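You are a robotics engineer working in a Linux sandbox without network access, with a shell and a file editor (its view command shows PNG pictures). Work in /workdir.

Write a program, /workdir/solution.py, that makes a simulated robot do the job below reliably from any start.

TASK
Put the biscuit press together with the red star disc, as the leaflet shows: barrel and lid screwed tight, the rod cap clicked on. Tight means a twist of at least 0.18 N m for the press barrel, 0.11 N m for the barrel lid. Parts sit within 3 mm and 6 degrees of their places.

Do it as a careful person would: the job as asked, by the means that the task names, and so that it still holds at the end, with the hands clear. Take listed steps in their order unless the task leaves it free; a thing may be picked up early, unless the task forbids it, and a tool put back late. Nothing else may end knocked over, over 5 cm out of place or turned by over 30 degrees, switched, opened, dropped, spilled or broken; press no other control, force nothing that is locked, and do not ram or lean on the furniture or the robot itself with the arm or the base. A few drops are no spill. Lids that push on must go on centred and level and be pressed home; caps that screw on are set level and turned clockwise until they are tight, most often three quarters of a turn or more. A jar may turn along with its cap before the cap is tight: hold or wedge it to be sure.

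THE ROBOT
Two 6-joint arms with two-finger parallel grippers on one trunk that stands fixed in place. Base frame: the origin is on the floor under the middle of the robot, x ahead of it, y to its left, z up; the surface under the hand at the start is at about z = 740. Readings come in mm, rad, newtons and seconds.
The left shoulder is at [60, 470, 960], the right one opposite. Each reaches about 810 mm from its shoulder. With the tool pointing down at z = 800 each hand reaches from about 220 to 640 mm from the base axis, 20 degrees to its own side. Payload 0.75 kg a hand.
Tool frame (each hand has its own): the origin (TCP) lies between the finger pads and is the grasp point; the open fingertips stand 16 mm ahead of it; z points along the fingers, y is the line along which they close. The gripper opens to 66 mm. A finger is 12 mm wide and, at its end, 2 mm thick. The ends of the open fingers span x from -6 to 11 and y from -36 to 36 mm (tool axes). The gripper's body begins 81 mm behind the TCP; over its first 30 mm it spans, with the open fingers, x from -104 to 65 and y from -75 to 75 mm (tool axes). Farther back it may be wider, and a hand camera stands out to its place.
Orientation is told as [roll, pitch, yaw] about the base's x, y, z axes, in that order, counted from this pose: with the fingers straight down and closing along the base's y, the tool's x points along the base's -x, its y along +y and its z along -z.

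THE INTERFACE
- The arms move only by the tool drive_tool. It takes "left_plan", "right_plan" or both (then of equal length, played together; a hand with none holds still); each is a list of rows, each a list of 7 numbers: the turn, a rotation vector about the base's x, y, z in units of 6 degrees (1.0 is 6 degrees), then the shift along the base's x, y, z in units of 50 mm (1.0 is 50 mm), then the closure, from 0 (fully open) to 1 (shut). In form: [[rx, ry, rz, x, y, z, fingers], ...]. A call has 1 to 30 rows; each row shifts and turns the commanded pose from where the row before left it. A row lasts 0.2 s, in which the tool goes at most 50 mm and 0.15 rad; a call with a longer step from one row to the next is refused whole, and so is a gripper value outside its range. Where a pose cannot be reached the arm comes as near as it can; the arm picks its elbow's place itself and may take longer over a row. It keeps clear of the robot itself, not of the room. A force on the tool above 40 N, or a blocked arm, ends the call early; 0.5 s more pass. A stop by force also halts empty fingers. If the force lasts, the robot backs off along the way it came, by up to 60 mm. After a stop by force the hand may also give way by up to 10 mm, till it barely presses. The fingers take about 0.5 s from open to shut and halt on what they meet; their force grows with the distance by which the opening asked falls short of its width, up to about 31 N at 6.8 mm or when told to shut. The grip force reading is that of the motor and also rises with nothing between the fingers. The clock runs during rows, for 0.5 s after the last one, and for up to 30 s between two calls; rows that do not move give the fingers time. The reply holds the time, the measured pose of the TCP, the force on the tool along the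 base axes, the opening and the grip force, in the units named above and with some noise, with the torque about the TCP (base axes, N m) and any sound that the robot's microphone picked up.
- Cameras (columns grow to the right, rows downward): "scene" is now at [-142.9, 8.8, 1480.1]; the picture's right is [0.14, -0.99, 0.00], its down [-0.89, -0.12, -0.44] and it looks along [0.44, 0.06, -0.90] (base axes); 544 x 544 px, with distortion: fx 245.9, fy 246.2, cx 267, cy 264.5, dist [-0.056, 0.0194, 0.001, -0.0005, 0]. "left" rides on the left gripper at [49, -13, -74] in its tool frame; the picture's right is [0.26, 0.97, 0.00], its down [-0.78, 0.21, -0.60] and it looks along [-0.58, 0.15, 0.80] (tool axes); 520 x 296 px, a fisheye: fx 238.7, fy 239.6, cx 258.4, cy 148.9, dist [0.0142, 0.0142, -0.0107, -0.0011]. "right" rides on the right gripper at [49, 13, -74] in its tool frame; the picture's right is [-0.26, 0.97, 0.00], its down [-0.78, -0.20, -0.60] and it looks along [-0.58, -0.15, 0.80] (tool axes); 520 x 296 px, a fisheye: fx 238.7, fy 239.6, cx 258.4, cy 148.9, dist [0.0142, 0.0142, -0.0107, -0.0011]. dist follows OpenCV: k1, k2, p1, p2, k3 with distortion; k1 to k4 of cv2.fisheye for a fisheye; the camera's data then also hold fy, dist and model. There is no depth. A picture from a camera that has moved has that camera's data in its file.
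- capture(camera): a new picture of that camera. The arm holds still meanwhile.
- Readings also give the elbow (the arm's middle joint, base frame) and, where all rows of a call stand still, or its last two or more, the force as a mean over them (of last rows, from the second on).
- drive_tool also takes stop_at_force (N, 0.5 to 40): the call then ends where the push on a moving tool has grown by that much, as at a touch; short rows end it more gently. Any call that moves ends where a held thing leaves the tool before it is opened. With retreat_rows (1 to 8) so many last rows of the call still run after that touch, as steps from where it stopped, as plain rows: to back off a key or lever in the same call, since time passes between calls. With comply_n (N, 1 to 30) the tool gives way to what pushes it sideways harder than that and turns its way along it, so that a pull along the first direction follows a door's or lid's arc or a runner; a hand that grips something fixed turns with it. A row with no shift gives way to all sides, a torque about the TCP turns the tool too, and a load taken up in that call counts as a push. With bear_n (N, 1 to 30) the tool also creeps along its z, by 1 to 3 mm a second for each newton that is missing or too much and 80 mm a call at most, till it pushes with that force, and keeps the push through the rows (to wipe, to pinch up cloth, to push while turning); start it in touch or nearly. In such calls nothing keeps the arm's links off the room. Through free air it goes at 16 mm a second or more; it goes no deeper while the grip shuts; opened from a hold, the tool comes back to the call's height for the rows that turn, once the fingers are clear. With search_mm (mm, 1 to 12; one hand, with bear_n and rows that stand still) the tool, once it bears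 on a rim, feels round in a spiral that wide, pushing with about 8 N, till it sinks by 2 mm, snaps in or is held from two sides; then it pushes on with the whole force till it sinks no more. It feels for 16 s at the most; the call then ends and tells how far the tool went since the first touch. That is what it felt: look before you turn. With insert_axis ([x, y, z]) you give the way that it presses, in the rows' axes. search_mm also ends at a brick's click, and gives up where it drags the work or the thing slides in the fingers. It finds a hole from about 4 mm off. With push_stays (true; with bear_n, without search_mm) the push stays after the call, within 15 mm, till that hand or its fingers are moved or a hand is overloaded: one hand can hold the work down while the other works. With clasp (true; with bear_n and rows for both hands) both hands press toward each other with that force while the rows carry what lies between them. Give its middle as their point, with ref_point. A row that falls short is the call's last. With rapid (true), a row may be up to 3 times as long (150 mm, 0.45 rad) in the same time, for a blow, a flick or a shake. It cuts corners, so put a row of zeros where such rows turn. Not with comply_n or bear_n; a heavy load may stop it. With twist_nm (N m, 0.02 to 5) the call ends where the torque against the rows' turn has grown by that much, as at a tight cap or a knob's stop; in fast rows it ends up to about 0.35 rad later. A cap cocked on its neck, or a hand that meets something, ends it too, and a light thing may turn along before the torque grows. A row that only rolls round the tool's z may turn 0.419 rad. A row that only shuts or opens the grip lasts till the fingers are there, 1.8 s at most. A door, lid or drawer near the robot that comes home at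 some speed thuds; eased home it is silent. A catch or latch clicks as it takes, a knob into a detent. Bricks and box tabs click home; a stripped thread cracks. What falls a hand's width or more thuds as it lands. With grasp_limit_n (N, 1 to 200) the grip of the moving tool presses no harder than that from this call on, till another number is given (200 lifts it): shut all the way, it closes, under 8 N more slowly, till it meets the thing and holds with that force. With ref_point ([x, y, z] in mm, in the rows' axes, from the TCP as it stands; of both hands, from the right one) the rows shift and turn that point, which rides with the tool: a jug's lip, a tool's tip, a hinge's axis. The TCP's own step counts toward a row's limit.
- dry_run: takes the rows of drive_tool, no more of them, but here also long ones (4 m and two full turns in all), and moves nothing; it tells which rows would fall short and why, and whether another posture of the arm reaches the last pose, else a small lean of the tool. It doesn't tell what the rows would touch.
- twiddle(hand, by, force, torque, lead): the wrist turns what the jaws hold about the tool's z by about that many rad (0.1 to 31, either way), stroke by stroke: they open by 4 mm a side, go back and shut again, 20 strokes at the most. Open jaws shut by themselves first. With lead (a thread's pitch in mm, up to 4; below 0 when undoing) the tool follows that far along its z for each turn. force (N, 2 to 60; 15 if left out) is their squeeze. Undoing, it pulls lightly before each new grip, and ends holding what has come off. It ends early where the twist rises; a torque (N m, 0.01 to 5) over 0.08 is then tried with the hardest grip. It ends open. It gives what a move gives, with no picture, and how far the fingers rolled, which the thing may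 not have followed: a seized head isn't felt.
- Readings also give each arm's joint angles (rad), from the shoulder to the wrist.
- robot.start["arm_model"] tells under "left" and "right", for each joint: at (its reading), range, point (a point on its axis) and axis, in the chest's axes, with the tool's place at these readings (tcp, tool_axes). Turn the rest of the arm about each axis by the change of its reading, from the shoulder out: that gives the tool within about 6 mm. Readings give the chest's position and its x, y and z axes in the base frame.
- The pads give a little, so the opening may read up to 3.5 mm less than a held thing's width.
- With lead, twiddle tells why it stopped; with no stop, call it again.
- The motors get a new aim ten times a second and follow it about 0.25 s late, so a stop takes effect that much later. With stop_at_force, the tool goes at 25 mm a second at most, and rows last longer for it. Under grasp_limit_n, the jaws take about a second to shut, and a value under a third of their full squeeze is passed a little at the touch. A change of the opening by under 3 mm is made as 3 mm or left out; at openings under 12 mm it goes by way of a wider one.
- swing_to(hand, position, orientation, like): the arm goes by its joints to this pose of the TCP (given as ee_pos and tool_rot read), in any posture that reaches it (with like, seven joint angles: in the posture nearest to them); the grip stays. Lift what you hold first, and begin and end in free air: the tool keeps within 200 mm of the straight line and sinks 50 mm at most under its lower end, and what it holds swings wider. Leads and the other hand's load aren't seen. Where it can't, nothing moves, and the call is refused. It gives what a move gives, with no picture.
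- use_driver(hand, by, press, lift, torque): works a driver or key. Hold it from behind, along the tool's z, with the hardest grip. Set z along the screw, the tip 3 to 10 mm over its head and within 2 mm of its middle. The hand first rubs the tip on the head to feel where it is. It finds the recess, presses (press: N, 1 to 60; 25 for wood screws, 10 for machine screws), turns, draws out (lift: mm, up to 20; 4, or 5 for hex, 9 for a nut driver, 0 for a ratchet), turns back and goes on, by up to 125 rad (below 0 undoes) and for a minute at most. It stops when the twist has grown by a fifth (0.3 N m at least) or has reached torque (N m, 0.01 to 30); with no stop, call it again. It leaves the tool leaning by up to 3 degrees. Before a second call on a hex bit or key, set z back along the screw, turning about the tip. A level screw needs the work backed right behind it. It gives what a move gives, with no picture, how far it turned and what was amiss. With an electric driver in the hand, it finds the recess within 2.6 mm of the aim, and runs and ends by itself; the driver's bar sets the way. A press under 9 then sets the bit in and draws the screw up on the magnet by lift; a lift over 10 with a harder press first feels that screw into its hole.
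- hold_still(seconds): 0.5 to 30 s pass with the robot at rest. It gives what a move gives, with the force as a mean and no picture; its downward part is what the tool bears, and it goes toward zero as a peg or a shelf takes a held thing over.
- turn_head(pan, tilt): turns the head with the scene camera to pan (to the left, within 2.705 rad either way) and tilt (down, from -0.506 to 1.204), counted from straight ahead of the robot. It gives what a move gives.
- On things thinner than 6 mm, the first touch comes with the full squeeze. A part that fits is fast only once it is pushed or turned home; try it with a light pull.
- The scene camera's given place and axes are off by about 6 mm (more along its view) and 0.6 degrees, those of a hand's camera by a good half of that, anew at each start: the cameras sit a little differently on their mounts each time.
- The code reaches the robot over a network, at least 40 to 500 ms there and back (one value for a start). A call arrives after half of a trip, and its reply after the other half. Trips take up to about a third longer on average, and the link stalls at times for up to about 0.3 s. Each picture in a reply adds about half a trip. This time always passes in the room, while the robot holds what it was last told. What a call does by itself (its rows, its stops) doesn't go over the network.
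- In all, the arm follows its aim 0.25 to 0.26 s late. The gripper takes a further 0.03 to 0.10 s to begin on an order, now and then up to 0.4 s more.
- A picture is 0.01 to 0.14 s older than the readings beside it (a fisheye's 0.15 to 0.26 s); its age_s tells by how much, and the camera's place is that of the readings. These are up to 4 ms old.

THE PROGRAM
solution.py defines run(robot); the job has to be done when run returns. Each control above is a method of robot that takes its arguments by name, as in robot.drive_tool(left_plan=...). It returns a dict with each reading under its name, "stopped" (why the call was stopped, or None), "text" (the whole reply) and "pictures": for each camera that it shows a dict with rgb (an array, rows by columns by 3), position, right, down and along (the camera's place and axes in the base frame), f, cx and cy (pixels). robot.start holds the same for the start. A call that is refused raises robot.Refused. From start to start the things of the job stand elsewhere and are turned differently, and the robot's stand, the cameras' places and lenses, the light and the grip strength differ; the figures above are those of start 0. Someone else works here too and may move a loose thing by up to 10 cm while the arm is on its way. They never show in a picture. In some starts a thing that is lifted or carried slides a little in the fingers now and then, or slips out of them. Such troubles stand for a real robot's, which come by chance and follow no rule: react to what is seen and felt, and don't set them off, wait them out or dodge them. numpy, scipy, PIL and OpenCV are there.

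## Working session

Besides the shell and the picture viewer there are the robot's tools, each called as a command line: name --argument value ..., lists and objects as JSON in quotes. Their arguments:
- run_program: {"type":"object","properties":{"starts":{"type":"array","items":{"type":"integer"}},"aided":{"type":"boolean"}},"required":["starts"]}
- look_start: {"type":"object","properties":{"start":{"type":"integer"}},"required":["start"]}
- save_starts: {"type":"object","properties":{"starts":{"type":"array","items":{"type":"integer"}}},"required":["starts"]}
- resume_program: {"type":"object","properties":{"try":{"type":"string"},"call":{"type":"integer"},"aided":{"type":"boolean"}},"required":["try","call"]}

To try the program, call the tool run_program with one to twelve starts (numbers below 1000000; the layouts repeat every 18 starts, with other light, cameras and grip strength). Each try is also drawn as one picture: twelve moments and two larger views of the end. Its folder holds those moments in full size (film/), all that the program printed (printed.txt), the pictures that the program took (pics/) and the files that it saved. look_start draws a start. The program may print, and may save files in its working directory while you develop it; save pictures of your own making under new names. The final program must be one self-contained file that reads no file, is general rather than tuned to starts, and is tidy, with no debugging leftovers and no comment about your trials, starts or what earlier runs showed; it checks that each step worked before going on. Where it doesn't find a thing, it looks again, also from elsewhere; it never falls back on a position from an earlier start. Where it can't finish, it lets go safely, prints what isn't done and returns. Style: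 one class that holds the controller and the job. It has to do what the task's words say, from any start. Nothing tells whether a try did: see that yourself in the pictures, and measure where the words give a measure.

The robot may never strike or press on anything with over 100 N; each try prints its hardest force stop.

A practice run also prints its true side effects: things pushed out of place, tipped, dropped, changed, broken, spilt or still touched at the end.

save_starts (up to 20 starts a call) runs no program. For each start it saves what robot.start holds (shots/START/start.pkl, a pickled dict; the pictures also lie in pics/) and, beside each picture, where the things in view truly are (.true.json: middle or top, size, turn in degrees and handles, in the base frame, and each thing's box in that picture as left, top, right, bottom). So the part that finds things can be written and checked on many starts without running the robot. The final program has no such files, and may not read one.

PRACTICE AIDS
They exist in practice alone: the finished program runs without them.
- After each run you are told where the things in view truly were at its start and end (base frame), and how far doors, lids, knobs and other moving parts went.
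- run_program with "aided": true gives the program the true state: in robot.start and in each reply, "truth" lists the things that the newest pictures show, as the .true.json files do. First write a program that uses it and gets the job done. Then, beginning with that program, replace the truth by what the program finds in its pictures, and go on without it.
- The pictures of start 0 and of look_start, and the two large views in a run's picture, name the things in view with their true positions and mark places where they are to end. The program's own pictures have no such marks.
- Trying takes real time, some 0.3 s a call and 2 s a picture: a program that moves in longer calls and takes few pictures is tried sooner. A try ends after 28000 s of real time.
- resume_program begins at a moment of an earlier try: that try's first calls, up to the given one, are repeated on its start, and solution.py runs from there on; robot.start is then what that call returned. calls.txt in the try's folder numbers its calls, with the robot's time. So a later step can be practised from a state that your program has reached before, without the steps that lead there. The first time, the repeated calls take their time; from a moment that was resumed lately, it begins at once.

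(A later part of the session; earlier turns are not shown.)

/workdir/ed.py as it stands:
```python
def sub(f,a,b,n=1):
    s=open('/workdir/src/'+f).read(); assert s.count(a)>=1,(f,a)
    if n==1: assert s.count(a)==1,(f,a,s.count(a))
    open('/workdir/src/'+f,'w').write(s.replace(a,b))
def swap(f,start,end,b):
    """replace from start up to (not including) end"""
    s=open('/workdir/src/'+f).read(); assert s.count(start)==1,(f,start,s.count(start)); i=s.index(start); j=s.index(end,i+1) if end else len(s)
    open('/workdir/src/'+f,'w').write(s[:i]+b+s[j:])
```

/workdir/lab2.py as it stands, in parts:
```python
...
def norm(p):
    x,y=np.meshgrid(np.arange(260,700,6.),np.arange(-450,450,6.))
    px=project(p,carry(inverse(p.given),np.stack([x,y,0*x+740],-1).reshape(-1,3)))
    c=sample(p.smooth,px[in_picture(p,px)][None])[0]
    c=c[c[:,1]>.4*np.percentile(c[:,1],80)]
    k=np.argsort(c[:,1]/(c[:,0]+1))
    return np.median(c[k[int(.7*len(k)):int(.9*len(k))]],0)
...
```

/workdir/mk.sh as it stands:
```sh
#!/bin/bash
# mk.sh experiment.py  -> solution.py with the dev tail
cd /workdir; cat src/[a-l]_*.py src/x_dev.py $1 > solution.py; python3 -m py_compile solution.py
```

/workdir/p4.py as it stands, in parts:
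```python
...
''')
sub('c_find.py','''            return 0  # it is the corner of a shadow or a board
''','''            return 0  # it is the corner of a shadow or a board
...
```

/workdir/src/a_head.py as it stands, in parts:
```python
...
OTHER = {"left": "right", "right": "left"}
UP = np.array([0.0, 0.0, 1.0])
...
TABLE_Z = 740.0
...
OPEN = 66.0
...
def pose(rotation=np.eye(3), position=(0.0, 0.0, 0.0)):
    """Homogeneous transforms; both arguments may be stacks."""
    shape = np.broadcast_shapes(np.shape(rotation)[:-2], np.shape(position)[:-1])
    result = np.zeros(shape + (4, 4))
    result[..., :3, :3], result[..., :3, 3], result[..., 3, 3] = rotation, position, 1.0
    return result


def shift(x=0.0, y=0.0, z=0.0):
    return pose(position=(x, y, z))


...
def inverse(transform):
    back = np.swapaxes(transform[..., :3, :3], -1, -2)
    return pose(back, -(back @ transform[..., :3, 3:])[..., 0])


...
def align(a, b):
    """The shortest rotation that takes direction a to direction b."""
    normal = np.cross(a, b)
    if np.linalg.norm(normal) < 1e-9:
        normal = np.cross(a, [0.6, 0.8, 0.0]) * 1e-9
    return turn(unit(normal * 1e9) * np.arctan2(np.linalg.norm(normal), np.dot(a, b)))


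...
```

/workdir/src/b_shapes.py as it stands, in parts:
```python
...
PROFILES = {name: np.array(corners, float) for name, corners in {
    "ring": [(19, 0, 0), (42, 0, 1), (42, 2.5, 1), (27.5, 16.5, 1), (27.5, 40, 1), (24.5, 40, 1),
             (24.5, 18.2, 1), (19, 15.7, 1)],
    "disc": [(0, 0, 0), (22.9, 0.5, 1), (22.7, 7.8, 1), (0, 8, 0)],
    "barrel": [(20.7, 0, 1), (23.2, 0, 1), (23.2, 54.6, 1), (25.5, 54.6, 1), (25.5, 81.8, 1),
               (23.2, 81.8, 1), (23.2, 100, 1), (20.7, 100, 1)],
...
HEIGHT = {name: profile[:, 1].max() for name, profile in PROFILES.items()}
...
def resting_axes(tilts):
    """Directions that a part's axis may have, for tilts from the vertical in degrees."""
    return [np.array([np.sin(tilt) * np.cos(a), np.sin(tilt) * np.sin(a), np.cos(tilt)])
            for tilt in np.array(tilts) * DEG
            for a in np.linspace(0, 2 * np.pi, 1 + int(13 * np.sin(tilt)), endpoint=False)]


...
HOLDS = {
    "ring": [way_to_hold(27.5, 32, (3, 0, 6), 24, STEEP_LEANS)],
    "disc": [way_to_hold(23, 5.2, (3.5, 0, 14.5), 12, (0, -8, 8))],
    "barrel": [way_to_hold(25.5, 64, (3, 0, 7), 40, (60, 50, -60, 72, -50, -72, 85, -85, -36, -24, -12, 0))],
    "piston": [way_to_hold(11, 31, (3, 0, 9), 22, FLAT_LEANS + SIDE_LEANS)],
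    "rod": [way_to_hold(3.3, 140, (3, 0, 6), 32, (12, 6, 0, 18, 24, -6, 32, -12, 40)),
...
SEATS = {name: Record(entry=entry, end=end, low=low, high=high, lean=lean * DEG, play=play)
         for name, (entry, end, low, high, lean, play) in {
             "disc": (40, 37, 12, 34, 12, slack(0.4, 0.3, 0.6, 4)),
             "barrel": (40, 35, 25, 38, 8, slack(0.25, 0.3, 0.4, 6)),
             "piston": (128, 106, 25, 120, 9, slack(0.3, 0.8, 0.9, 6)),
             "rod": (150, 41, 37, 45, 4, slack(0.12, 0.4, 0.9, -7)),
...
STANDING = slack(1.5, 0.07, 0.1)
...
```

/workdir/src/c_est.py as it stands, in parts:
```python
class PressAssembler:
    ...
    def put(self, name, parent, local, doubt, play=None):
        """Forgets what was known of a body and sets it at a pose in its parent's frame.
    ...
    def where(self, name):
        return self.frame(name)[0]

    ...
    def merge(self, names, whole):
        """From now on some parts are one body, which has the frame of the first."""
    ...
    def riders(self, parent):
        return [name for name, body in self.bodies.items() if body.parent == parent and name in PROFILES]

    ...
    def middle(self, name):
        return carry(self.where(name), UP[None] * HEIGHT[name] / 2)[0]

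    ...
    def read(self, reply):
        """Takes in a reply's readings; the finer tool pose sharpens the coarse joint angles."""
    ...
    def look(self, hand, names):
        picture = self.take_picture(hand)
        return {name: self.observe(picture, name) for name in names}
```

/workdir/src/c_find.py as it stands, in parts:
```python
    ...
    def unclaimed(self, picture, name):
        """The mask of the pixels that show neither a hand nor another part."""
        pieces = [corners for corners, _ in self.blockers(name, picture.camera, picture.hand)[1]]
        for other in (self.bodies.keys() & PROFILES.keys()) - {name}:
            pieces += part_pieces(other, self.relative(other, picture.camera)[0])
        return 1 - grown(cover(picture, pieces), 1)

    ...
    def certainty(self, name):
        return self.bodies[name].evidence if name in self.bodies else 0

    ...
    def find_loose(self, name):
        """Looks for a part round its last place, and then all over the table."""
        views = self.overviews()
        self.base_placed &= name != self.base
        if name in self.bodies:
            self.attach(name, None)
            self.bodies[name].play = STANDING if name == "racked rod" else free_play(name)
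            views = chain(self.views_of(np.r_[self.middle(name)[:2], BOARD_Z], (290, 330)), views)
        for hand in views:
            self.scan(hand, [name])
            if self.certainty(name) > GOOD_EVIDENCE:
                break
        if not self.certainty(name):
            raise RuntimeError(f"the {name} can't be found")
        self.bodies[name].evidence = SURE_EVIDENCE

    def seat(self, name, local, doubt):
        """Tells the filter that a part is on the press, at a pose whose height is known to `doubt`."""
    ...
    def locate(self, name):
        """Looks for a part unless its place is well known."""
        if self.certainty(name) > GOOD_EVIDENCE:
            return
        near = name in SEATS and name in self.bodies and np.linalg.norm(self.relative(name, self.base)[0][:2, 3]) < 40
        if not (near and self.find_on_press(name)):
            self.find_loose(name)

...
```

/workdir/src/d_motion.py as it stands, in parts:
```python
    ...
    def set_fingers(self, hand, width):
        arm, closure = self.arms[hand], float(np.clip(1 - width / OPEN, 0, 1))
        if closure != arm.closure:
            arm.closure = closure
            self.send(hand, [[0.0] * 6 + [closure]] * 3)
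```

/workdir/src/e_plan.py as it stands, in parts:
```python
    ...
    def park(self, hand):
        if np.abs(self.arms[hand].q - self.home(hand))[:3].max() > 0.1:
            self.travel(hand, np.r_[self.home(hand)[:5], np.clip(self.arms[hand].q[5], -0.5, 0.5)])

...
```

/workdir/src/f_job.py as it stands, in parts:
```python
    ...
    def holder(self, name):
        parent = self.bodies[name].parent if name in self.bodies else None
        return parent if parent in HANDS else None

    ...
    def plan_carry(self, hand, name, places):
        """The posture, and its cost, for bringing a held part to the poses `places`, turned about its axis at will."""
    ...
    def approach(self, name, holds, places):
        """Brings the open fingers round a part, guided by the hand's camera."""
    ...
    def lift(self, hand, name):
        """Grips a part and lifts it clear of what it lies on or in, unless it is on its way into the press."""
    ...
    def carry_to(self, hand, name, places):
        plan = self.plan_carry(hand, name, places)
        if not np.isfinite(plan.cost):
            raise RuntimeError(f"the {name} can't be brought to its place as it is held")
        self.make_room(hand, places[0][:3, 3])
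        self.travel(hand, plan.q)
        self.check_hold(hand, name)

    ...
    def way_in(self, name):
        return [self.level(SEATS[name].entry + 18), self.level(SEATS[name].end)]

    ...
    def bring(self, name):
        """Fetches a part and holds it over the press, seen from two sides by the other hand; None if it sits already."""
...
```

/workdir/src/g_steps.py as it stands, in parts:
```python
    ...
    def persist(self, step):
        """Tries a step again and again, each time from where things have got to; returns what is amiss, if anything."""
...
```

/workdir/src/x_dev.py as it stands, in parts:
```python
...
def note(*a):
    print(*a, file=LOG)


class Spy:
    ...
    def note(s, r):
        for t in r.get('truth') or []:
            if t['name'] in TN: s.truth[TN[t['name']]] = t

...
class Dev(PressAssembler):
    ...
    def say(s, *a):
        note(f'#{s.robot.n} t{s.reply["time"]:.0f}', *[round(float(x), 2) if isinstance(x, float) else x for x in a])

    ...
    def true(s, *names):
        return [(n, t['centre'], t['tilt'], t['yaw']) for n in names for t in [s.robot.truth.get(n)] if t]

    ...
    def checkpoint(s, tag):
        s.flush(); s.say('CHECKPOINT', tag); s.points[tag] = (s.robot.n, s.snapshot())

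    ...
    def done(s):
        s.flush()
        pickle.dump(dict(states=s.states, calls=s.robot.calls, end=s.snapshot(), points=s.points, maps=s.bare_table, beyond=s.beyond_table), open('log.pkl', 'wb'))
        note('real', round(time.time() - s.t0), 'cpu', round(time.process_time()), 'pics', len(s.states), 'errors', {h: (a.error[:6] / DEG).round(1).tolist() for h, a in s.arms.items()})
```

```bash
cd /workdir && cat > /tmp/edit.py <<'EOF'
exec(open('/workdir/ed.py').read())
sub('c_find.py','''(self.bodies.keys() & PROFILES.keys()) - {name}:''','''(self.bodies.keys() & PROFILES.keys()) - {name, *self.riders(name)}:''')
sub('c_find.py','''        if not self.certainty(name):
            raise RuntimeError(f"the {name} can't be found")
''','''        if not self.certainty(name):
            if name in SEATS:  # the press is the place to look next
                self.put(name, self.base, shift(z=SEATS[name].end), SEATS[name].play)
            raise RuntimeError(f"the {name} can't be found")
''')
EOF
python3 /tmp/edit.py
cat > e11.py <<'EOF'


class Dropper(Dev):
    def drop(s, name, tilt):
        hand = s.holder(name); arm = s.arms[hand]
        for _ in range(60):
            spot = np.array([s.rng.uniform(320, 520), s.rng.uniform(-400, 400), TABLE_Z])
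            if min(np.linalg.norm((s.middle(n) - spot)[:2]) for n in s.bodies if n in PROFILES and n != name) < 75: continue
            if 'leaflet' in s.bodies and (inverse(s.where('leaflet')) @ np.r_[spot, 1])[0] > -60: continue
            axis = resting_axes([tilt]); axis = axis[s.rng.integers(len(axis))]
            way = [pose(align(UP, axis), spot + s.rng.uniform(60, 130) * UP) @ shift(z=-HEIGHT[name] / 2)]
            if s.plan_carry(hand, name, way).cost < 10: break
        else:
            s.say('NO DROP'); return
        s.carry_to(hand, name, way)
        s.say('DROP', name, tilt, way[0][:3, 3])
        s.set_fingers(hand, OPEN); s.robot.hold_still(seconds=2); s.set_fingers(hand, 0)

    def fetch(s):
        name = s.part
        if name == "rod" and "rod" not in s.bodies:
            s.locate("racked rod")
            hand = s.approach("racked rod", HOLDS["rod"][:1], s.way_in("rod"))
            s.put("socket", None, s.where("racked rod"), STANDING)
            s.merge(["racked rod"], "rod")
            s.lift(hand, "rod")
            return
        hand = s.bring(name)
        for side in (OTHER[hand], hand): s.look(side, [name])
        s.say('FETCHED', name, s.middle(name), s.where(name)[:3, 2], s.true(name), s.arms[hand].width)
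        s.park(OTHER[hand])

    def find_loose(s, name):
        try: super().find_loose(name)
        finally: s.say('   lies', s.true(name), name in s.bodies and (s.middle(name), (s.where(name)[:3, 2] * 100), round(s.certainty(name), 2)))


def run(robot):
    global ATTEMPTS
    ATTEMPTS = 4
    a = Dropper(robot); a.rng = np.random.default_rng(int(abs(sum(robot.start['left_ee_pos']) * 1000 + robot.start['left_ft_force'][0] * 77)))
    try:
        a.persist(a.survey); a.persist(a.place_press); a.checkpoint('survey')
        for name, tilts in PLAN:
            a.part = name
            if a.persist(a.fetch): continue
            for k, tilt in enumerate(tilts):
                try: a.drop(name, tilt)
                except RuntimeError as e: a.say('DROP FAILED', e)
                a.checkpoint(f'{name}{k}')
                if a.persist(a.fetch):
                    a.say('GAVE UP', name); break
    except Exception:
        note(traceback.format_exc()); print('CRASH')
    a.done()


PLAN = [('rod', (60, 90, 70, 90))]
EOF
./mk.sh e11.py; grep -n "plunger rod" -A12 shots/*/pics/*scene*.true.json 2>/dev/null | head -30
```

```text
shots/0/pics/000_scene.true.json:1:{"time_s": 0.0, "things": [{"name": "biscuit press foot ring", "centre": [360.0, 102.0, 760.0], "size": [84.0, 84.0, 40.0], "yaw": -166.0, "tilt": 0, "foot_top_z": [740.0, 780.0], "box": [247, 217, 270, 240]}, {"name": "red star disc", "centre": [290.0, 290.0, 760.0], "size": [46.0, 46.0, 8.0], "yaw": -90.0, "tilt": 0, "foot_top_z": [756.0, 764.0], "box": [195, 232, 209, 244]}, {"name": "piston", "centre": [470.0, 222.0, 765.0], "size": [40.0, 40.0, 38.0], "yaw": -105.0, "tilt": 22, "foot_top_z": [738.0, 791.0], "box": [226, 193, 237, 205]}, {"name": "plunger rod", "centre": [405.0, -205.0, 827.0], "size":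 [10.0, 10.0, 159.0], "yaw": -90.0, "tilt": 0, "foot_top_z": [748.0, 907.0], "box": [346, 197, 361, 225]}, {"name": "wooden palm grip", "centre": [277.0, -72.0, 760.0], "size": [46.0, 46.0, 24.0], "yaw": -72.0, "tilt": 0, "foot_top_z": [748.0, 772.0], "box": [300, 246, 314, 260]}, {"name": "press barrel", "centre": [424.0, 386.0, 773.0], "size": [51.0, 51.0, 100.0], "yaw": -26.0, "tilt": 87, "foot_top_z": [745.0, 801.0], "box": [170, 189, 199, 216]}, {"name": "barrel lid", "centre": [427.0, -48.0, 758.0], "size": [55.0, 55.0, 20.0], "yaw": -13.0, "tilt": 0, "foot_top_z": [748.0, 768.0], "box": [294, 209, 311, 225]}, {"name": "rod cap", "centre": [361.0, -84.0, 756.0], "size": [20.0, 20.0, 16.0], "yaw": -23.0, "tilt": 0, "foot_top_z": [748.0, 764.0], "box": [308, 230, 315, 237]}, {"name": "parts board", "centre": [350.0, 290.0, 748.0], "size": [210.0, 220.0, 16.0], "yaw": -90.0, "tilt": 0, "foot_top_z": [740.0, 756.0], "box": [170, 200, 241, 257]}, {"name": "yellow round disc", "centre": [290.0, 225.0, 760.0], "size": [46.0, 46.0, 8.0], "yaw": -90.0, "tilt": 0, "foot_top_z": [756.0, 764.0], "box": [214, 234, 227, 246]}, {"name": "blue flower disc", "centre": [290.0, 355.0, 760.0], "size": [46.0, 46.0, 8.0], "yaw": -90.0, "tilt": 0, "foot_top_z": [756.0, 764.0], "box": [177, 229, 190, 241]}, {"name": "parts board", "centre": [350.0, -150.0, 759.0], "size": [210.0, 220.0, 38.0], "yaw": -90.0, "tilt": 0, "foot_top_z": [740.0, 778.0], "box": [297, 212, 361, 272]}, {"name": "leaflet", "centre": [610.0, 70.0, 873.0], "size": [420.0, 193.0, 265.0], "yaw": -90.0, "tilt": 0, "foot_top_z": [740.0, 1005.0], "box": [216, 103, 336, 204]}]}
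--
shots/1/pics/000_scene.true.json:1:{"time_s": 0.0, "things": [{"name": "biscuit press foot ring", "centre": [440.0, 84.0, 760.0], "size": [84.0, 84.0, 40.0], "yaw": -27.0, "tilt": 0, "foot_top_z": [740.0, 780.0], "box": [242, 268, 269, 294]}, {"name": "red star disc", "centre": [390.0, 290.0, 760.0], "size": [46.0, 46.0, 8.0], "yaw": -90.0, "tilt": 0, "foot_top_z": [756.0, 764.0], "box": [180, 283, 195, 296]}, {"name": "piston", "centre": [492.0, 175.0, 764.0], "size": [40.0, 40.0, 38.0], "yaw": 115.0, "tilt": 21, "foot_top_z": [737.0, 792.0], "box": [222, 258, 234, 273]}, {"name": "plunger rod", "centre": [509.0, -228.0, 827.0], "size": [10.0, 10.0, 159.0], "yaw": -91.0, "tilt": 0, "foot_top_z": [748.0, 907.0], "box": [352, 248, 359, 264]}, {"name": "wooden palm grip", "centre": [381.0, -171.0, 760.0], "size": [46.0, 46.0, 24.0], "yaw": -9.0, "tilt": 0, "foot_top_z": [748.0, 772.0], "box": [330, 290, 347, 305]}, {"name": "press barrel", "centre": [564.0, 334.0, 772.0], "size": [51.0, 51.0, 100.0], "yaw": -50.0, "tilt": 79, "foot_top_z": [737.0, 807.0], "box": [170, 235, 202, 257]}, {"name": "barrel lid", "centre": [556.0, 88.0, 750.0], "size": [55.0, 55.0, 20.0], "yaw": 164.0, "tilt": 0, "foot_top_z": [740.0, 760.0], "box": [249, 246, 265, 262]}, {"name": "rod cap", "centre": [452.0, -242.0, 756.0], "size": [20.0, 20.0, 16.0], "yaw": -6.0, "tilt": 0, "foot_top_z": [748.0, 764.0], "box": [355, 276, 363, 284]}, {"name": "yellow round disc", "centre": [390.0, 225.0, 760.0], "size": [46.0, 46.0, 8.0], "yaw": -90.0, "tilt": 0, "foot_top_z": [756.0, 764.0], "box": [200, 283, 216, 297]}, {"name": "blue flower disc", "centre": [390.0, 355.0, 760.0], "size": [46.0, 46.0, 8.0], "yaw": -90.0, "tilt": 0, "foot_top_z": [756.0, 764.0], "box": [159, 282, 175, 295]}, {"name": "parts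 board", "centre": [450.0, 290.0, 748.0], "size": [210.0, 220.0, 16.0], "yaw": -90.0, "tilt": 0, "foot_top_z": [740.0, 756.0], "box": [151, 252, 229, 308]}, {"name": "parts board", "centre": [455.0, -172.0, 759.0], "size": [210.0, 220.0, 38.0], "yaw": -91.0, "tilt": 0, "foot_top_z": [740.0, 778.0], "box": [302, 254, 374, 313]}, {"name": "leaflet", "centre": [710.0, 70.0, 873.0], "size": [420.0, 193.0, 265.0], "yaw": -90.0, "tilt": 0, "foot_top_z": [740.0, 1005.0], "box": [200, 153, 330, 246]}]}
--
shots/10/pics/000_scene.true.json:1:{"time_s": 0.0, "things": [{"name": "biscuit press foot ring", "centre": [514.0, 40.0, 760.0], "size": [84.0, 84.0, 40.0], "yaw": -178.0, "tilt": 0, "foot_top_z": [740.0, 780.0], "box": [276, 253, 298, 275]}, {"name": "red star disc", "centre": [398.0, 251.0, 760.0], "size": [46.0, 46.0, 8.0], "yaw": -85.0, "tilt": 0, "foot_top_z": [756.0, 764.0], "box": [219, 274, 232, 285]}, {"name": "piston", "centre": [576.0, 298.0, 764.0], "size": [40.0, 40.0, 38.0], "yaw": 121.0, "tilt": 21, "foot_top_z": [737.0, 792.0], "box": [221, 238, 231, 249]}, {"name": "plunger rod", "centre": [505.0, -255.0, 827.0], "size": [10.0, 10.0, 159.0], "yaw": -90.0, "tilt": 0, "foot_top_z": [748.0, 907.0], "box": [367, 245, 381, 272]}, {"name": "wooden palm grip", "centre": [570.0, -230.0, 757.0], "size": [46.0, 46.0, 24.0], "yaw": 92.0, "tilt": 25, "foot_top_z": [736.0, 778.0], "box": [352, 256, 365, 265]}, {"name": "press barrel", "centre": [557.0, 177.0, 774.0], "size": [51.0, 51.0, 100.0], "yaw": 157.0, "tilt": 90, "foot_top_z": [743.0, 804.0], "box": [242, 238, 268, 258]}, {"name": "barrel lid", "centre": [552.0, -132.0, 758.0], "size": [55.0, 55.0, 20.0], "yaw": 100.0, "tilt": 0, "foot_top_z": [748.0, 768.0], "box": [325, 253, 341, 268]}, {"name": "rod cap", "centre":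 [480.0, -194.0, 756.0], "size": [20.0, 20.0, 16.0], "yaw": -164.0, "tilt": 0, "foot_top_z": [748.0, 764.0], "box": [346, 275, 353, 282]}, {"name": "parts board", "centre": [450.0, -200.0, 759.0], "size": [210.0, 220.0, 38.0], "yaw": -90.0, "tilt": 0, "foot_top_z": [740.0, 778.0], "box": [322, 260, 385, 318]}, {"name": "yellow round disc", "centre": [404.0, 187.0, 760.0], "size": [46.0, 46.0, 8.0], "yaw": -85.0, "tilt": 0, "foot_top_z": [756.0, 764.0], "box": [237, 276, 250, 287]}, {"name": "blue flower disc", "centre": [393.0, 316.0, 760.0], "size": [46.0, 46.0, 8.0], "yaw": -85.0, "tilt": 0, "foot_top_z": [756.0, 764.0], "box": [201, 273, 214, 284]}, {"name": "parts board", "centre": [458.0, 256.0, 748.0], "size": [210.0, 220.0, 16.0], "yaw": -85.0, "tilt": 0, "foot_top_z": [740.0, 756.0], "box": [194, 247, 258, 296]}]}
--
shots/11/pics/000_scene.true.json:1:{"time_s": 0.0, "things": [{"name": "biscuit press foot ring", "centre": [380.0, 38.0, 760.0], "size": [84.0, 84.0, 40.0], "yaw": 47.0, "tilt": 0, "foot_top_z": [740.0, 780.0], "box": [237, 278, 261, 301]}, {"name": "red star disc", "centre": [290.0, 240.0, 760.0], "size": [46.0, 46.0, 8.0], "yaw": -90.0, "tilt": 0, "foot_top_z": [756.0, 764.0], "box": [177, 306, 193, 319]}, {"name": "piston", "centre": [395.0, 195.0, 767.0], "size": [40.0, 40.0, 38.0], "yaw": -90.0, "tilt": 0, "foot_top_z": [748.0, 786.0], "box": [198, 278, 210, 292]}, {"name": "plunger rod", "centre": [409.0, -259.0, 827.0], "size": [10.0, 10.0, 159.0], "yaw": -94.0, "tilt": 0, "foot_top_z": [748.0, 907.0], "box": [333, 251, 344, 277]}, {"name": "wooden palm grip", "centre": [309.0, -265.0, 760.0], "size": [46.0, 46.0, 24.0], "yaw": -49.0, "tilt": 0, "foot_top_z": [748.0, 772.0], "box": [334, 297, 349, 311]}, {"name": "press barrel", "centre": [432.0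, 327.0, 774.0], "size": [51.0, 51.0, 100.0], "yaw": -175.0, "tilt": 90, "foot_top_z": [742.0, 805.0], "box": [150, 267, 182, 282]}, {"name": "barrel lid", "centre": [423.0, -115.0, 758.0], "size": [55.0, 55.0, 20.0], "yaw": 69.0, "tilt": 0, "foot_top_z": [748.0, 768.0], "box": [284, 270, 300, 285]}, {"name": "rod cap", "centre": [265.0, -203.0, 756.0], "size": [20.0, 20.0, 16.0], "yaw": 44.0, "tilt": 0, "foot_top_z": [748.0, 764.0], "box": [321, 313, 328, 321]}, {"name": "parts board", "centre": [357.0, -200.0, 759.0], "size": [210.0, 220.0, 38.0], "yaw": -94.0, "tilt": 0, "foot_top_z": [740.0, 778.0], "box": [288, 268, 355, 325]}, {"name": "yellow round disc", "centre": [290.0, 175.0, 760.0], "size": [46.0, 46.0, 8.0], "yaw": -90.0, "tilt": 0, "foot_top_z": [756.0, 764.0], "box": [198, 306, 212, 319]}, {"name": "leaflet", "centre": [606.0, -51.0, 873.0], "size": [420.0, 193.0, 265.0], "yaw": -86.0, "tilt": 0, "foot_top_z": [740.0, 1005.0], "box": [214, 177, 331, 265]}, {"name": "parts board", "centre": [350.0, 240.0, 748.0], "size": [210.0, 220.0, 16.0], "yaw": -90.0, "tilt": 0, "foot_top_z": [740.0, 756.0], "box": [150, 272, 223, 330]}, {"name": "blue flower disc", "centre": [290.0, 305.0, 760.0], "size": [46.0, 46.0, 8.0], "yaw": -90.0, "tilt": 0, "foot_top_z": [756.0, 764.0], "box": [157, 306, 172, 320]}]}
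--
shots/12/pics/000_scene.true.json:1:{"time_s": 0.0, "things": [{"name": "biscuit press foot ring", "centre": [319.0, 87.0, 760.0], "size": [84.0, 84.0, 40.0], "yaw": 72.0, "tilt": 0, "foot_top_z": [740.0, 780.0], "box": [237, 235, 262, 259]}, {"name": "red star disc", "centre": [300.0, 293.0, 760.0], "size": [46.0, 46.0, 8.0], "yaw": -87.0, "tilt": 0, "foot_top_z": [756.0, 764.0], "box": [180, 243, 193, 256]}, {"name": "piston", "centre": [462.0, 384.0, 767.0], "size": [40.0, 40.0, 38.0], "yaw": 87.0, "tilt": 0, "foot_top_z": [748.0, 786.0], "box": [165, 204, 177, 217]}, {"name": "plunger rod", "centre": [400.0, -210.0, 827.0], "size": [10.0, 10.0, 159.0], "yaw": -89.0, "tilt": 0, "foot_top_z": [748.0, 907.0], "box": [335, 198, 348, 226]}, {"name": "wooden palm grip", "centre": [359.0, -243.0, 760.0], "size": [46.0, 46.0, 24.0], "yaw": 179.0, "tilt": 0, "foot_top_z": [748.0, 772.0], "box": [340, 231, 355, 245]}, {"name": "press barrel", "centre": [387.0, 281.0, 773.0], "size": [51.0, 51.0, 100.0], "yaw": 4.0, "tilt": 87, "foot_top_z": [745.0, 801.0], "box": [185, 211, 202, 241]}, {"name": "barrel lid", "centre": [434.0, -80.0, 758.0], "size": [55.0, 55.0, 20.0], "yaw": -62.0, "tilt": 0, "foot_top_z": [748.0, 768.0], "box": [290, 212, 306, 228]}, {"name": "rod cap", "centre": [321.0, -154.0, 756.0], "size": [20.0, 20.0, 16.0], "yaw": -174.0, "tilt": 0, "foot_top_z": [748.0, 764.0], "box": [318, 244, 324, 252]}, {"name": "yellow round disc", "centre": [303.0, 228.0, 760.0], "size": [46.0, 46.0, 8.0], "yaw": -87.0, "tilt": 0, "foot_top_z": [756.0, 764.0], "box": [199, 242, 213, 255]}, {"name": "parts board", "centre": [359.0, 296.0, 748.0], "size": [210.0, 220.0, 16.0], "yaw": -87.0, "tilt": 0, "foot_top_z": [740.0, 756.0], "box": [155, 211, 223, 266]}, {"name": "parts board",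 "centre": [344.0, -156.0, 759.0], "size": [210.0, 220.0, 38.0], "yaw": -89.0, "tilt": 0, "foot_top_z": [740.0, 778.0], "box": [289, 217, 357, 273]}, {"name": "blue flower disc", "centre": [296.0, 358.0, 760.0], "size": [46.0, 46.0, 8.0], "yaw": -87.0, "tilt": 0, "foot_top_z": [756.0, 764.0], "box": [161, 244, 175, 256]}, {"name": "leaflet", "centre": [592.0, 44.0, 873.0], "size": [420.0, 193.0, 265.0], "yaw": -90.0, "tilt": 0, "foot_top_z": [740.0, 1005.0], "box": [201, 116, 327, 210]}]}
--
shots/13/pics/000_scene.true.json:1:{"time_s": 0.0, "things": [{"name": "biscuit press foot ring", "centre": [397.0, -25.0, 760.0], "size": [84.0, 84.0, 40.0], "yaw": 106.0, "tilt": 0, "foot_top_z": [740.0, 780.0], "box": [264, 269, 285, 289]}, {"name": "red star disc", "centre": [340.0, 240.0, 760.0], "size": [46.0, 46.0, 8.0], "yaw": -90.0, "tilt": 0, "foot_top_z": [756.0, 764.0], "box": [199, 282, 212, 294]}, {"name": "piston", "centre": [519.0, 297.0, 765.0], "size": [40.0, 40.0, 38.0], "yaw": -81.0, "tilt": 23, "foot_top_z": [738.0, 791.0], "box": [196, 247, 205, 258]}, {"name": "plunger rod", "centre": [455.0, -255.0, 827.0], "size": [10.0, 10.0, 159.0], "yaw": -90.0, "tilt": 0, "foot_top_z": [748.0, 907.0], "box": [330, 241, 341, 265]}, {"name": "wooden palm grip", "centre": [390.0, -280.0, 760.0], "size": [46.0, 46.0, 24.0], "yaw": -83.0, "tilt": 0, "foot_top_z": [748.0, 772.0], "box": [334, 274, 346, 285]}, {"name": "press barrel", "centre": [426.0, 346.0, 772.0], "size": [51.0, 51.0, 100.0], "yaw": 45.0, "tilt": 79, "foot_top_z": [737.0, 807.0], "box": [172, 258, 194, 278]}, {"name": "barrel lid", "centre": [460.0, -189.0, 758.0], "size": [55.0, 55.0, 20.0], "yaw": 66.0, "tilt": 0, "foot_top_z": [748.0, 768.0], "box": [308, 259, 322, 272]}, {"name": "rod cap", "centre": [277.0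, -278.0, 750.0], "size": [20.0, 20.0, 16.0], "yaw": 80.0, "tilt": 90, "foot_top_z": [738.0, 762.0], "box": [341, 303, 347, 310]}, {"name": "yellow round disc", "centre": [340.0, 175.0, 760.0], "size": [46.0, 46.0, 8.0], "yaw": -90.0, "tilt": 0, "foot_top_z": [756.0, 764.0], "box": [216, 283, 228, 294]}, {"name": "parts board", "centre": [400.0, -200.0, 759.0], "size": [210.0, 220.0, 38.0], "yaw": -90.0, "tilt": 0, "foot_top_z": [740.0, 778.0], "box": [291, 258, 351, 305]}, {"name": "parts board", "centre": [400.0, 240.0, 748.0], "size": [210.0, 220.0, 16.0], "yaw": -90.0, "tilt": 0, "foot_top_z": [740.0, 756.0], "box": [177, 256, 238, 302]}, {"name": "blue flower disc", "centre": [340.0, 305.0, 760.0], "size": [46.0, 46.0, 8.0], "yaw": -90.0, "tilt": 0, "foot_top_z": [756.0, 764.0], "box": [183, 282, 195, 293]}, {"name": "leaflet", "centre": [661.0, -11.0, 873.0], "size": [420.0, 193.0, 265.0], "yaw": -86.0, "tilt": 0, "foot_top_z": [740.0, 1005.0], "box": [220, 176, 324, 250]}]}
--
shots/14/pics/000_scene.true.json:1:{"time_s": 0.0, "things": [{"name": "biscuit press foot ring", "centre": [371.0, 60.0, 760.0], "size": [84.0, 84.0, 40.0], "yaw": 166.0, "tilt": 0, "foot_top_z": [740.0, 780.0], "box": [258, 262, 282, 285]}, {"name": "red star disc", "centre": [330.0, 255.0, 760.0], "size": [46.0, 46.0, 8.0], "yaw": -83.0, "tilt": 0, "foot_top_z": [756.0, 764.0], "box": [206, 271, 220, 283]}, {"name": "piston", "centre": [428.0, 244.0, 767.0], "size": [40.0, 40.0, 38.0], "yaw": 110.0, "tilt": 0, "foot_top_z": [748.0, 786.0], "box": [216, 247, 228, 260]}, {"name": "plunger rod", "centre": [455.0, -255.0, 827.0], "size": [10.0, 10.0, 159.0], "yaw": -90.0, "tilt": 0, "foot_top_z": [748.0, 907.0], "box": [360, 230, 374, 258]}, {"name": "wooden palm grip", "centre": [373.0, -86.0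, 757.0], "size": [46.0, 46.0, 24.0], "yaw": -21.0, "tilt": 29, "foot_top_z": [732.0, 782.0], "box": [306, 268, 319, 282]}, {"name": "press barrel", "centre": [462.0, 344.0, 773.0], "size": [51.0, 51.0, 100.0], "yaw": -158.0, "tilt": 87, "foot_top_z": [745.0, 801.0], "box": [189, 229, 205, 257]}, {"name": "barrel lid", "centre": [482.0, -175.0, 758.0], "size": [55.0, 55.0, 20.0], "yaw": 101.0, "tilt": 0, "foot_top_z": [748.0, 768.0], "box": [329, 245, 346, 260]}, {"name": "rod cap", "centre": [418.0, -299.0, 756.0], "size": [20.0, 20.0, 16.0], "yaw": -77.0, "tilt": 0, "foot_top_z": [748.0, 764.0], "box": [370, 266, 377, 274]}, {"name": "yellow round disc", "centre": [338.0, 190.0, 760.0], "size": [46.0, 46.0, 8.0], "yaw": -83.0, "tilt": 0, "foot_top_z": [756.0, 764.0], "box": [225, 270, 239, 282]}, {"name": "parts board", "centre": [400.0, -200.0, 759.0], "size": [210.0, 220.0, 38.0], "yaw": -90.0, "tilt": 0, "foot_top_z": [740.0, 778.0], "box": [315, 247, 379, 305]}, {"name": "parts board", "centre": [390.0, 262.0, 748.0], "size": [210.0, 220.0, 16.0], "yaw": -83.0, "tilt": 0, "foot_top_z": [740.0, 756.0], "box": [181, 241, 246, 292]}, {"name": "blue flower disc", "centre": [322.0, 319.0, 760.0], "size": [46.0, 46.0, 8.0], "yaw": -83.0, "tilt": 0, "foot_top_z": [756.0, 764.0], "box": [187, 271, 201, 283]}, {"name": "leaflet", "centre": [653.0, 51.0, 873.0], "size": [420.0, 193.0, 265.0], "yaw": -87.0, "tilt": 0, "foot_top_z": [740.0, 1005.0], "box": [223, 152, 339, 238]}]}
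< truncated lines 14-17 >
..."foot_top_z": [756.0, 764.0], "box": [172, 305, 185, 317]}, {"name": "parts board", "centre": [356.0, -196.0, 759.0], "size": [210.0, 220.0, 38.0], "yaw": -91.0, "tilt": 0, "foot_top_z": [740.0, 778.0], "box": [287, 271, 350, 322]}, {"name": "leaflet", "centre": [610.0, 20.0, 873.0], "size": [420.0, 193.0, 265.0], "yaw": -90.0, "tilt": 0, "foot_top_z": [740.0, 1005.0], "box": [206, 190, 312, 265]}]}
--
shots/17/pics/000_scene.true.json:1:{"time_s": 0.0, "things": [{"name": "biscuit press foot ring", "centre": [373.0, 42.0, 760.0], "size": [84.0, 84.0, 40.0], "yaw": 136.0, "tilt": 0, "foot_top_z": [740.0, 780.0], "box": [260, 290, 282, 313]}, {"name": "red star disc", "centre": [340.0, 240.0, 760.0], "size": [46.0, 46.0, 8.0], "yaw": -90.0, "tilt": 0, "foot_top_z": [756.0, 764.0], "box": [211, 295, 223, 307]}, {"name": "piston", "centre": [522.0, 324.0, 764.0], "size": [40.0, 40.0, 38.0], "yaw": 107.0, "tilt": 18, "foot_top_z": [738.0, 790.0], "box": [205, 257, 214, 268]}, {"name": "plunger rod", "centre": [466.0, -248.0, 827.0], "size": [10.0, 10.0, 159.0], "yaw": -83.0, "tilt": 0, "foot_top_z": [748.0, 907.0], "box": [348, 269, 358, 287]}, {"name": "wooden palm grip", "centre": [340.0, -132.0, 760.0], "size": [46.0, 46.0, 24.0], "yaw": -47.0, "tilt": 0, "foot_top_z": [748.0, 772.0], "box": [312, 306, 326, 319]}, {"name": "press barrel", "centre": [424.0, 199.0, 773.0], "size": [51.0, 51.0, 100.0], "yaw": 25.0, "tilt": 87, "foot_top_z": [745.0, 801.0], "box": [225, 269, 242, 296]}, {"name": "barrel lid", "centre": [482.0, -148.0, 758.0], "size": [55.0, 55.0, 20.0], "yaw": -144.0, "tilt": 0, "foot_top_z": [748.0, 768.0], "box": [315, 276, 330, 289]}, {"name": "rod cap", "centre": [413.0, -238.0, 756.0], "size": [20.0, 20.0, 16.0], "yaw": -146.0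, "tilt": 0, "foot_top_z": [748.0, 764.0], "box": [344, 297, 351, 303]}, {"name": "yellow round disc", "centre": [340.0, 175.0, 760.0], "size": [46.0, 46.0, 8.0], "yaw": -90.0, "tilt": 0, "foot_top_z": [756.0, 764.0], "box": [228, 297, 240, 309]}, {"name": "parts board", "centre": [400.0, 240.0, 748.0], "size": [210.0, 220.0, 16.0], "yaw": -90.0, "tilt": 0, "foot_top_z": [740.0, 756.0], "box": [186, 266, 253, 319]}, {"name": "blue flower disc", "centre": [340.0, 305.0, 760.0], "size": [46.0, 46.0, 8.0], "yaw": -90.0, "tilt": 0, "foot_top_z": [756.0, 764.0], "box": [194, 294, 206, 305]}, {"name": "parts board", "centre": [405.0, -200.0, 759.0], "size": [210.0, 220.0, 38.0], "yaw": -83.0, "tilt": 0, "foot_top_z": [740.0, 778.0], "box": [305, 278, 371, 330]}, {"name": "leaflet", "centre": [661.0, -14.0, 873.0], "size": [420.0, 193.0, 265.0], "yaw": -96.0, "tilt": 0, "foot_top_z": [740.0, 1005.0], "box": [240, 186, 348, 275]}]}
--
shots/2/pics/000_scene.true.json:1:{"time_s": 0.0, "things": [{"name": "biscuit press foot ring", "centre": [497.0, -42.0, 760.0], "size": [84.0, 84.0, 40.0], "yaw": 72.0, "tilt": 0, "foot_top_z": [740.0, 780.0], "box": [264, 253, 285, 273]}, {"name": "red star disc", "centre": [424.0, 192.0, 760.0], "size": [46.0, 46.0, 8.0], "yaw": -88.0, "tilt": 0, "foot_top_z": [756.0, 764.0], "box": [209, 271, 221, 282]}, {"name": "piston", "centre": [603.0, 272.0, 764.0], "size": [40.0, 40.0, 38.0], "yaw": 69.0, "tilt": 20, "foot_top_z": [737.0, 791.0]}, {"name": "plunger rod", "centre": [562.0, -321.0, 827.0], "size": [10.0, 10.0, 159.0], "yaw": -92.0, "tilt": 0, "foot_top_z": [748.0, 907.0]}, {"name": "wooden palm grip", "centre": [468.0, -296.0, 760.0], "size": [46.0, 46.0, 24.0], "yaw": 175.0, "tilt": 0, "foot_top_z": [748.0, 772.0], "box": [333, 261, 346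, 272]}, {"name": "press barrel", "centre": [495.0, 269.0, 773.0], "size": [51.0, 51.0, 100.0], "yaw": 71.0, "tilt": 86, "foot_top_z": [744.0, 802.0], "box": [183, 253, 211, 269]}, {"name": "barrel lid", "centre": [586.0, -172.0, 758.0], "size": [55.0, 55.0, 20.0], "yaw": -45.0, "tilt": 0, "foot_top_z": [748.0, 768.0], "box": [298, 240, 312, 252]}, {"name": "rod cap", "centre": [481.0, -147.0, 752.0], "size": [20.0, 20.0, 16.0], "yaw": -177.0, "tilt": 30, "foot_top_z": [738.0, 765.0], "box": [299, 263, 305, 270]}, {"name": "yellow round disc", "centre": [427.0, 127.0, 760.0], "size": [46.0, 46.0, 8.0], "yaw": -88.0, "tilt": 0, "foot_top_z": [756.0, 764.0], "box": [226, 271, 238, 282]}, {"name": "blue flower disc", "centre": [422.0, 257.0, 760.0], "size": [46.0, 46.0, 8.0], "yaw": -88.0, "tilt": 0, "foot_top_z": [756.0, 764.0], "box": [192, 272, 204, 283]}, {"name": "parts board", "centre": [484.0, 194.0, 748.0], "size": [210.0, 220.0, 16.0], "yaw": -88.0, "tilt": 0, "foot_top_z": [740.0, 756.0], "box": [186, 246, 244, 291]}, {"name": "parts board", "centre": [509.0, -264.0, 759.0], "size": [210.0, 220.0, 38.0], "yaw": -92.0, "tilt": 0, "foot_top_z": [740.0, 778.0], "box": [302, 242, 360, 285]}]}
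--
shots/3/pics/000_scene.true.json:1:{"time_s": 0.0, "things": [{"name": "biscuit press foot ring", "centre": [360.0, -16.0, 760.0], "size": [84.0, 84.0, 40.0], "yaw": -42.0, "tilt": 0, "foot_top_z": [740.0, 780.0], "box": [277, 268, 306, 295]}, {"name": "red star disc", "centre": [290.0, 249.0, 760.0], "size": [46.0, 46.0, 8.0], "yaw": -87.0, "tilt": 0, "foot_top_z": [756.0, 764.0], "box": [189, 283, 205, 299]}, {"name": "piston", "centre": [397.0, 174.0, 767.0], "size": [40.0, 40.0, 38.0], "yaw": 94.0, "tilt": 0, "foot_top_z": [748.0, 786.0], "box": [223, 255, 237, 271]}, {"name": "plunger rod", "centre": [413.0, -267.0, 827.0], "size": [10.0, 10.0, 159.0], "yaw": -87.0, "tilt": 0, "foot_top_z": [748.0, 907.0], "box": [377, 240, 395, 271]}, {"name": "wooden palm grip", "centre": [467.0, -305.0, 760.0], "size": [46.0, 46.0, 24.0], "yaw": -109.0, "tilt": 0, "foot_top_z": [748.0, 772.0], "box": [379, 253, 396, 266]}, {"name": "press barrel", "centre": [484.0, 379.0, 765.0], "size": [51.0, 51.0, 100.0], "yaw": -79.0, "tilt": 90, "foot_top_z": [740.0, 791.0], "box": [154, 227, 189, 243]}, {"name": "barrel lid", "centre": [459.0, -153.0, 758.0], "size": [55.0, 55.0, 20.0], "yaw": 4.0, "tilt": 0, "foot_top_z": [748.0, 768.0], "box": [329, 248, 348, 266]}, {"name": "rod cap", "centre": [381.0, -150.0, 756.0], "size": [20.0, 20.0, 16.0], "yaw": 159.0, "tilt": 0, "foot_top_z": [748.0, 764.0], "box": [334, 275, 341, 283]}, {"name": "yellow round disc", "centre": [293.0, 184.0, 760.0], "size": [46.0, 46.0, 8.0], "yaw": -87.0, "tilt": 0, "foot_top_z": [756.0, 764.0], "box": [211, 285, 228, 300]}, {"name": "parts board", "centre": [355.0, -214.0, 759.0], "size": [210.0, 220.0, 38.0], "yaw": -87.0, "tilt": 0, "foot_top_z": [740.0, 778.0], "box": [322, 258, 403, 328]}, {"name": "leaflet",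 "centre": [610.0, 20.0, 873.0], "size": [420.0, 193.0, 265.0], "yaw": -90.0, "tilt": 0, "foot_top_z": [740.0, 1005.0], "box": [220, 139, 367, 248]}, {"name": "parts board", "centre": [349.0, 253.0, 748.0], "size": [210.0, 220.0, 16.0], "yaw": -87.0, "tilt": 0, "foot_top_z": [740.0, 756.0], "box": [158, 246, 240, 312]}, {"name": "blue flower disc", "centre": [286.0, 314.0, 760.0], "size": [46.0, 46.0, 8.0], "yaw": -87.0, "tilt": 0, "foot_top_z": [756.0, 764.0], "box": [166, 282, 183, 298]}]}
--
shots/4/pics/000_scene.true.json:1:{"time_s": 0.0, "things": [{"name": "biscuit press foot ring", "centre": [422.0, 60.0, 760.0], "size": [84.0, 84.0, 40.0], "yaw": -114.0, "tilt": 0, "foot_top_z": [740.0, 780.0], "box": [240, 307, 263, 331]}, {"name": "red star disc", "centre": [390.0, 240.0, 760.0], "size": [46.0, 46.0, 8.0], "yaw": -90.0, "tilt": 0, "foot_top_z": [756.0, 764.0], "box": [191, 318, 205, 329]}, {"name": "piston", "centre": [559.0, 355.0, 764.0], "size": [40.0, 40.0, 38.0], "yaw": 72.0, "tilt": 22, "foot_top_z": [738.0, 791.0], "box": [172, 281, 184, 293]}, {"name": "plunger rod", "centre": [505.0, -255.0, 827.0], "size": [10.0, 10.0, 159.0], "yaw": -90.0, "tilt": 0, "foot_top_z": [748.0, 907.0], "box": [335, 283, 342, 298]}, {"name": "wooden palm grip", "centre": [356.0, -315.0, 757.0], "size": [46.0, 46.0, 24.0], "yaw": -124.0, "tilt": 26, "foot_top_z": [732.0, 781.0], "box": [355, 327, 369, 341]}, {"name": "press barrel", "centre": [534.0, 263.0, 773.0], "size": [51.0, 51.0, 100.0], "yaw": -17.0, "tilt": 86, "foot_top_z": [744.0, 802.0], "box": [187, 277, 210, 303]}, {"name": "barrel lid", "centre": [520.0, -60.0, 750.0], "size": [55.0, 55.0, 20.0], "yaw": 45.0, "tilt": 0, "foot_top_z": [740.0, 760.0], "box": [276, 290, 291, 305]}, {"name": "rod cap", "centre":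 [417.0, -304.0, 756.0], "size": [20.0, 20.0, 16.0], "yaw": 32.0, "tilt": 0, "foot_top_z": [748.0, 764.0], "box": [350, 316, 357, 323]}, {"name": "parts board", "centre": [450.0, -200.0, 759.0], "size": [210.0, 220.0, 38.0], "yaw": -90.0, "tilt": 0, "foot_top_z": [740.0, 778.0], "box": [293, 290, 360, 342]}, {"name": "yellow round disc", "centre": [390.0, 175.0, 760.0], "size": [46.0, 46.0, 8.0], "yaw": -90.0, "tilt": 0, "foot_top_z": [756.0, 764.0], "box": [211, 318, 224, 330]}, {"name": "blue flower disc", "centre": [390.0, 305.0, 760.0], "size": [46.0, 46.0, 8.0], "yaw": -90.0, "tilt": 0, "foot_top_z": [756.0, 764.0], "box": [172, 317, 186, 329]}, {"name": "parts board", "centre": [450.0, 240.0, 748.0], "size": [210.0, 220.0, 16.0], "yaw": -90.0, "tilt": 0, "foot_top_z": [740.0, 756.0], "box": [165, 289, 234, 340]}, {"name": "leaflet", "centre": [710.0, -78.0, 873.0], "size": [420.0, 193.0, 265.0], "yaw": -93.0, "tilt": 0, "foot_top_z": [740.0, 1005.0], "box": [235, 204, 342, 284]}]}
--
shots/5/pics/000_scene.true.json:1:{"time_s": 0.0, "things": [{"name": "biscuit press foot ring", "centre": [434.0, 28.0, 760.0], "size": [84.0, 84.0, 40.0], "yaw": -135.0, "tilt": 0, "foot_top_z": [740.0, 780.0], "box": [264, 312, 286, 334]}, {"name": "red star disc", "centre": [390.0, 240.0, 760.0], "size": [46.0, 46.0, 8.0], "yaw": -90.0, "tilt": 0, "foot_top_z": [756.0, 764.0], "box": [211, 321, 223, 333]}, {"name": "piston", "centre": [495.0, 195.0, 767.0], "size": [40.0, 40.0, 38.0], "yaw": -90.0, "tilt": 0, "foot_top_z": [748.0, 786.0], "box": [229, 299, 240, 311]}, {"name": "plunger rod", "centre": [505.0, -255.0, 827.0], "size": [10.0, 10.0, 159.0], "yaw": -90.0, "tilt": 0, "foot_top_z": [748.0, 907.0], "box": [348, 283, 357, 309]}, {"name": "wooden palm grip", "centre": [442.0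, -240.0, 760.0], "size": [46.0, 46.0, 24.0], "yaw": 10.0, "tilt": 0, "foot_top_z": [748.0, 772.0], "box": [340, 317, 354, 329]}, {"name": "press barrel", "centre": [523.0, 311.0, 773.0], "size": [51.0, 51.0, 100.0], "yaw": 73.0, "tilt": 87, "foot_top_z": [745.0, 802.0], "box": [194, 288, 221, 305]}, {"name": "barrel lid", "centre": [534.0, -126.0, 758.0], "size": [55.0, 55.0, 20.0], "yaw": 95.0, "tilt": 0, "foot_top_z": [748.0, 768.0], "box": [307, 296, 322, 310]}, {"name": "rod cap", "centre": [370.0, -242.0, 756.0], "size": [20.0, 20.0, 16.0], "yaw": -122.0, "tilt": 0, "foot_top_z": [748.0, 764.0], "box": [347, 338, 354, 345]}, {"name": "yellow round disc", "centre": [390.0, 175.0, 760.0], "size": [46.0, 46.0, 8.0], "yaw": -90.0, "tilt": 0, "foot_top_z": [756.0, 764.0], "box": [228, 323, 240, 334]}, {"name": "parts board", "centre": [450.0, 240.0, 748.0], "size": [210.0, 220.0, 16.0], "yaw": -90.0, "tilt": 0, "foot_top_z": [740.0, 756.0], "box": [186, 294, 252, 344]}, {"name": "blue flower disc", "centre": [390.0, 305.0, 760.0], "size": [46.0, 46.0, 8.0], "yaw": -90.0, "tilt": 0, "foot_top_z": [756.0, 764.0], "box": [194, 320, 206, 331]}, {"name": "parts board", "centre": [450.0, -200.0, 759.0], "size": [210.0, 220.0, 38.0], "yaw": -90.0, "tilt": 0, "foot_top_z": [740.0, 778.0], "box": [306, 299, 370, 353]}, {"name": "leaflet", "centre": [699.0, -27.0, 873.0], "size": [420.0, 193.0, 265.0], "yaw": -90.0, "tilt": 0, "foot_top_z": [740.0, 1005.0], "box": [242, 219, 346, 295]}]}
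--
shots/6/pics/000_scene.true.json:1:{"time_s": 0.0, "things": [{"name": "biscuit press foot ring", "centre": [370.0, -43.0, 760.0], "size": [84.0, 84.0, 40.0], "yaw": -34.0, "tilt": 0, "foot_top_z": [740.0, 780.0], "box": [233, 261, 255, 282]}, {"name": "red star disc", "centre": [340.0, 190.0, 760.0], "size": [46.0, 46.0, 8.0], "yaw": -90.0, "tilt": 0, "foot_top_z": [756.0, 764.0], "box": [175, 282, 188, 294]}, {"name": "piston", "centre": [439.0, 254.0, 767.0], "size": [40.0, 40.0, 38.0], "yaw": -166.0, "tilt": 0, "foot_top_z": [748.0, 786.0], "box": [159, 263, 171, 276]}, {"name": "plunger rod", "centre": [469.0, -306.0, 827.0], "size": [10.0, 10.0, 159.0], "yaw": -86.0, "tilt": 0, "foot_top_z": [748.0, 907.0], "box": [300, 212, 306, 238]}, {"name": "wooden palm grip", "centre": [318.0, -304.0, 760.0], "size": [46.0, 46.0, 24.0], "yaw": 102.0, "tilt": 0, "foot_top_z": [748.0, 772.0], "box": [306, 262, 319, 274]}, {"name": "press barrel", "centre": [584.0, 149.0, 765.0], "size": [51.0, 51.0, 100.0], "yaw": -168.0, "tilt": 87, "foot_top_z": [736.0, 794.0], "box": [177, 229, 204, 244]}, {"name": "barrel lid", "centre": [490.0, 24.0, 750.0], "size": [55.0, 55.0, 20.0], "yaw": -124.0, "tilt": 0, "foot_top_z": [740.0, 760.0], "box": [216, 244, 230, 258]}, {"name": "rod cap", "centre": [411.0, -351.0, 756.0], "size": [20.0, 20.0, 16.0], "yaw": 148.0, "tilt": 0, "foot_top_z": [748.0, 764.0], "box": [313, 246, 318, 252]}, {"name": "parts board", "centre": [410.0, -255.0, 759.0], "size": [210.0, 220.0, 38.0], "yaw": -86.0, "tilt": 0, "foot_top_z": [740.0, 778.0], "box": [261, 230, 328, 283]}, {"name": "yellow round disc", "centre": [340.0, 125.0, 760.0], "size": [46.0, 46.0, 8.0], "yaw": -90.0, "tilt": 0, "foot_top_z": [756.0, 764.0], "box": [193, 279, 206, 291]}, {"name": "blue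 flower disc", "centre": [340.0, 255.0, 760.0], "size": [46.0, 46.0, 8.0], "yaw": -90.0, "tilt": 0, "foot_top_z": [756.0, 764.0], "box": [157, 286, 170, 298]}, {"name": "parts board", "centre": [400.0, 190.0, 748.0], "size": [210.0, 220.0, 16.0], "yaw": -90.0, "tilt": 0, "foot_top_z": [740.0, 756.0], "box": [153, 250, 213, 309]}, {"name": "leaflet", "centre": [654.0, -123.0, 873.0], "size": [420.0, 193.0, 265.0], "yaw": -90.0, "tilt": 0, "foot_top_z": [740.0, 1005.0], "box": [189, 156, 300, 242]}]}
--
```

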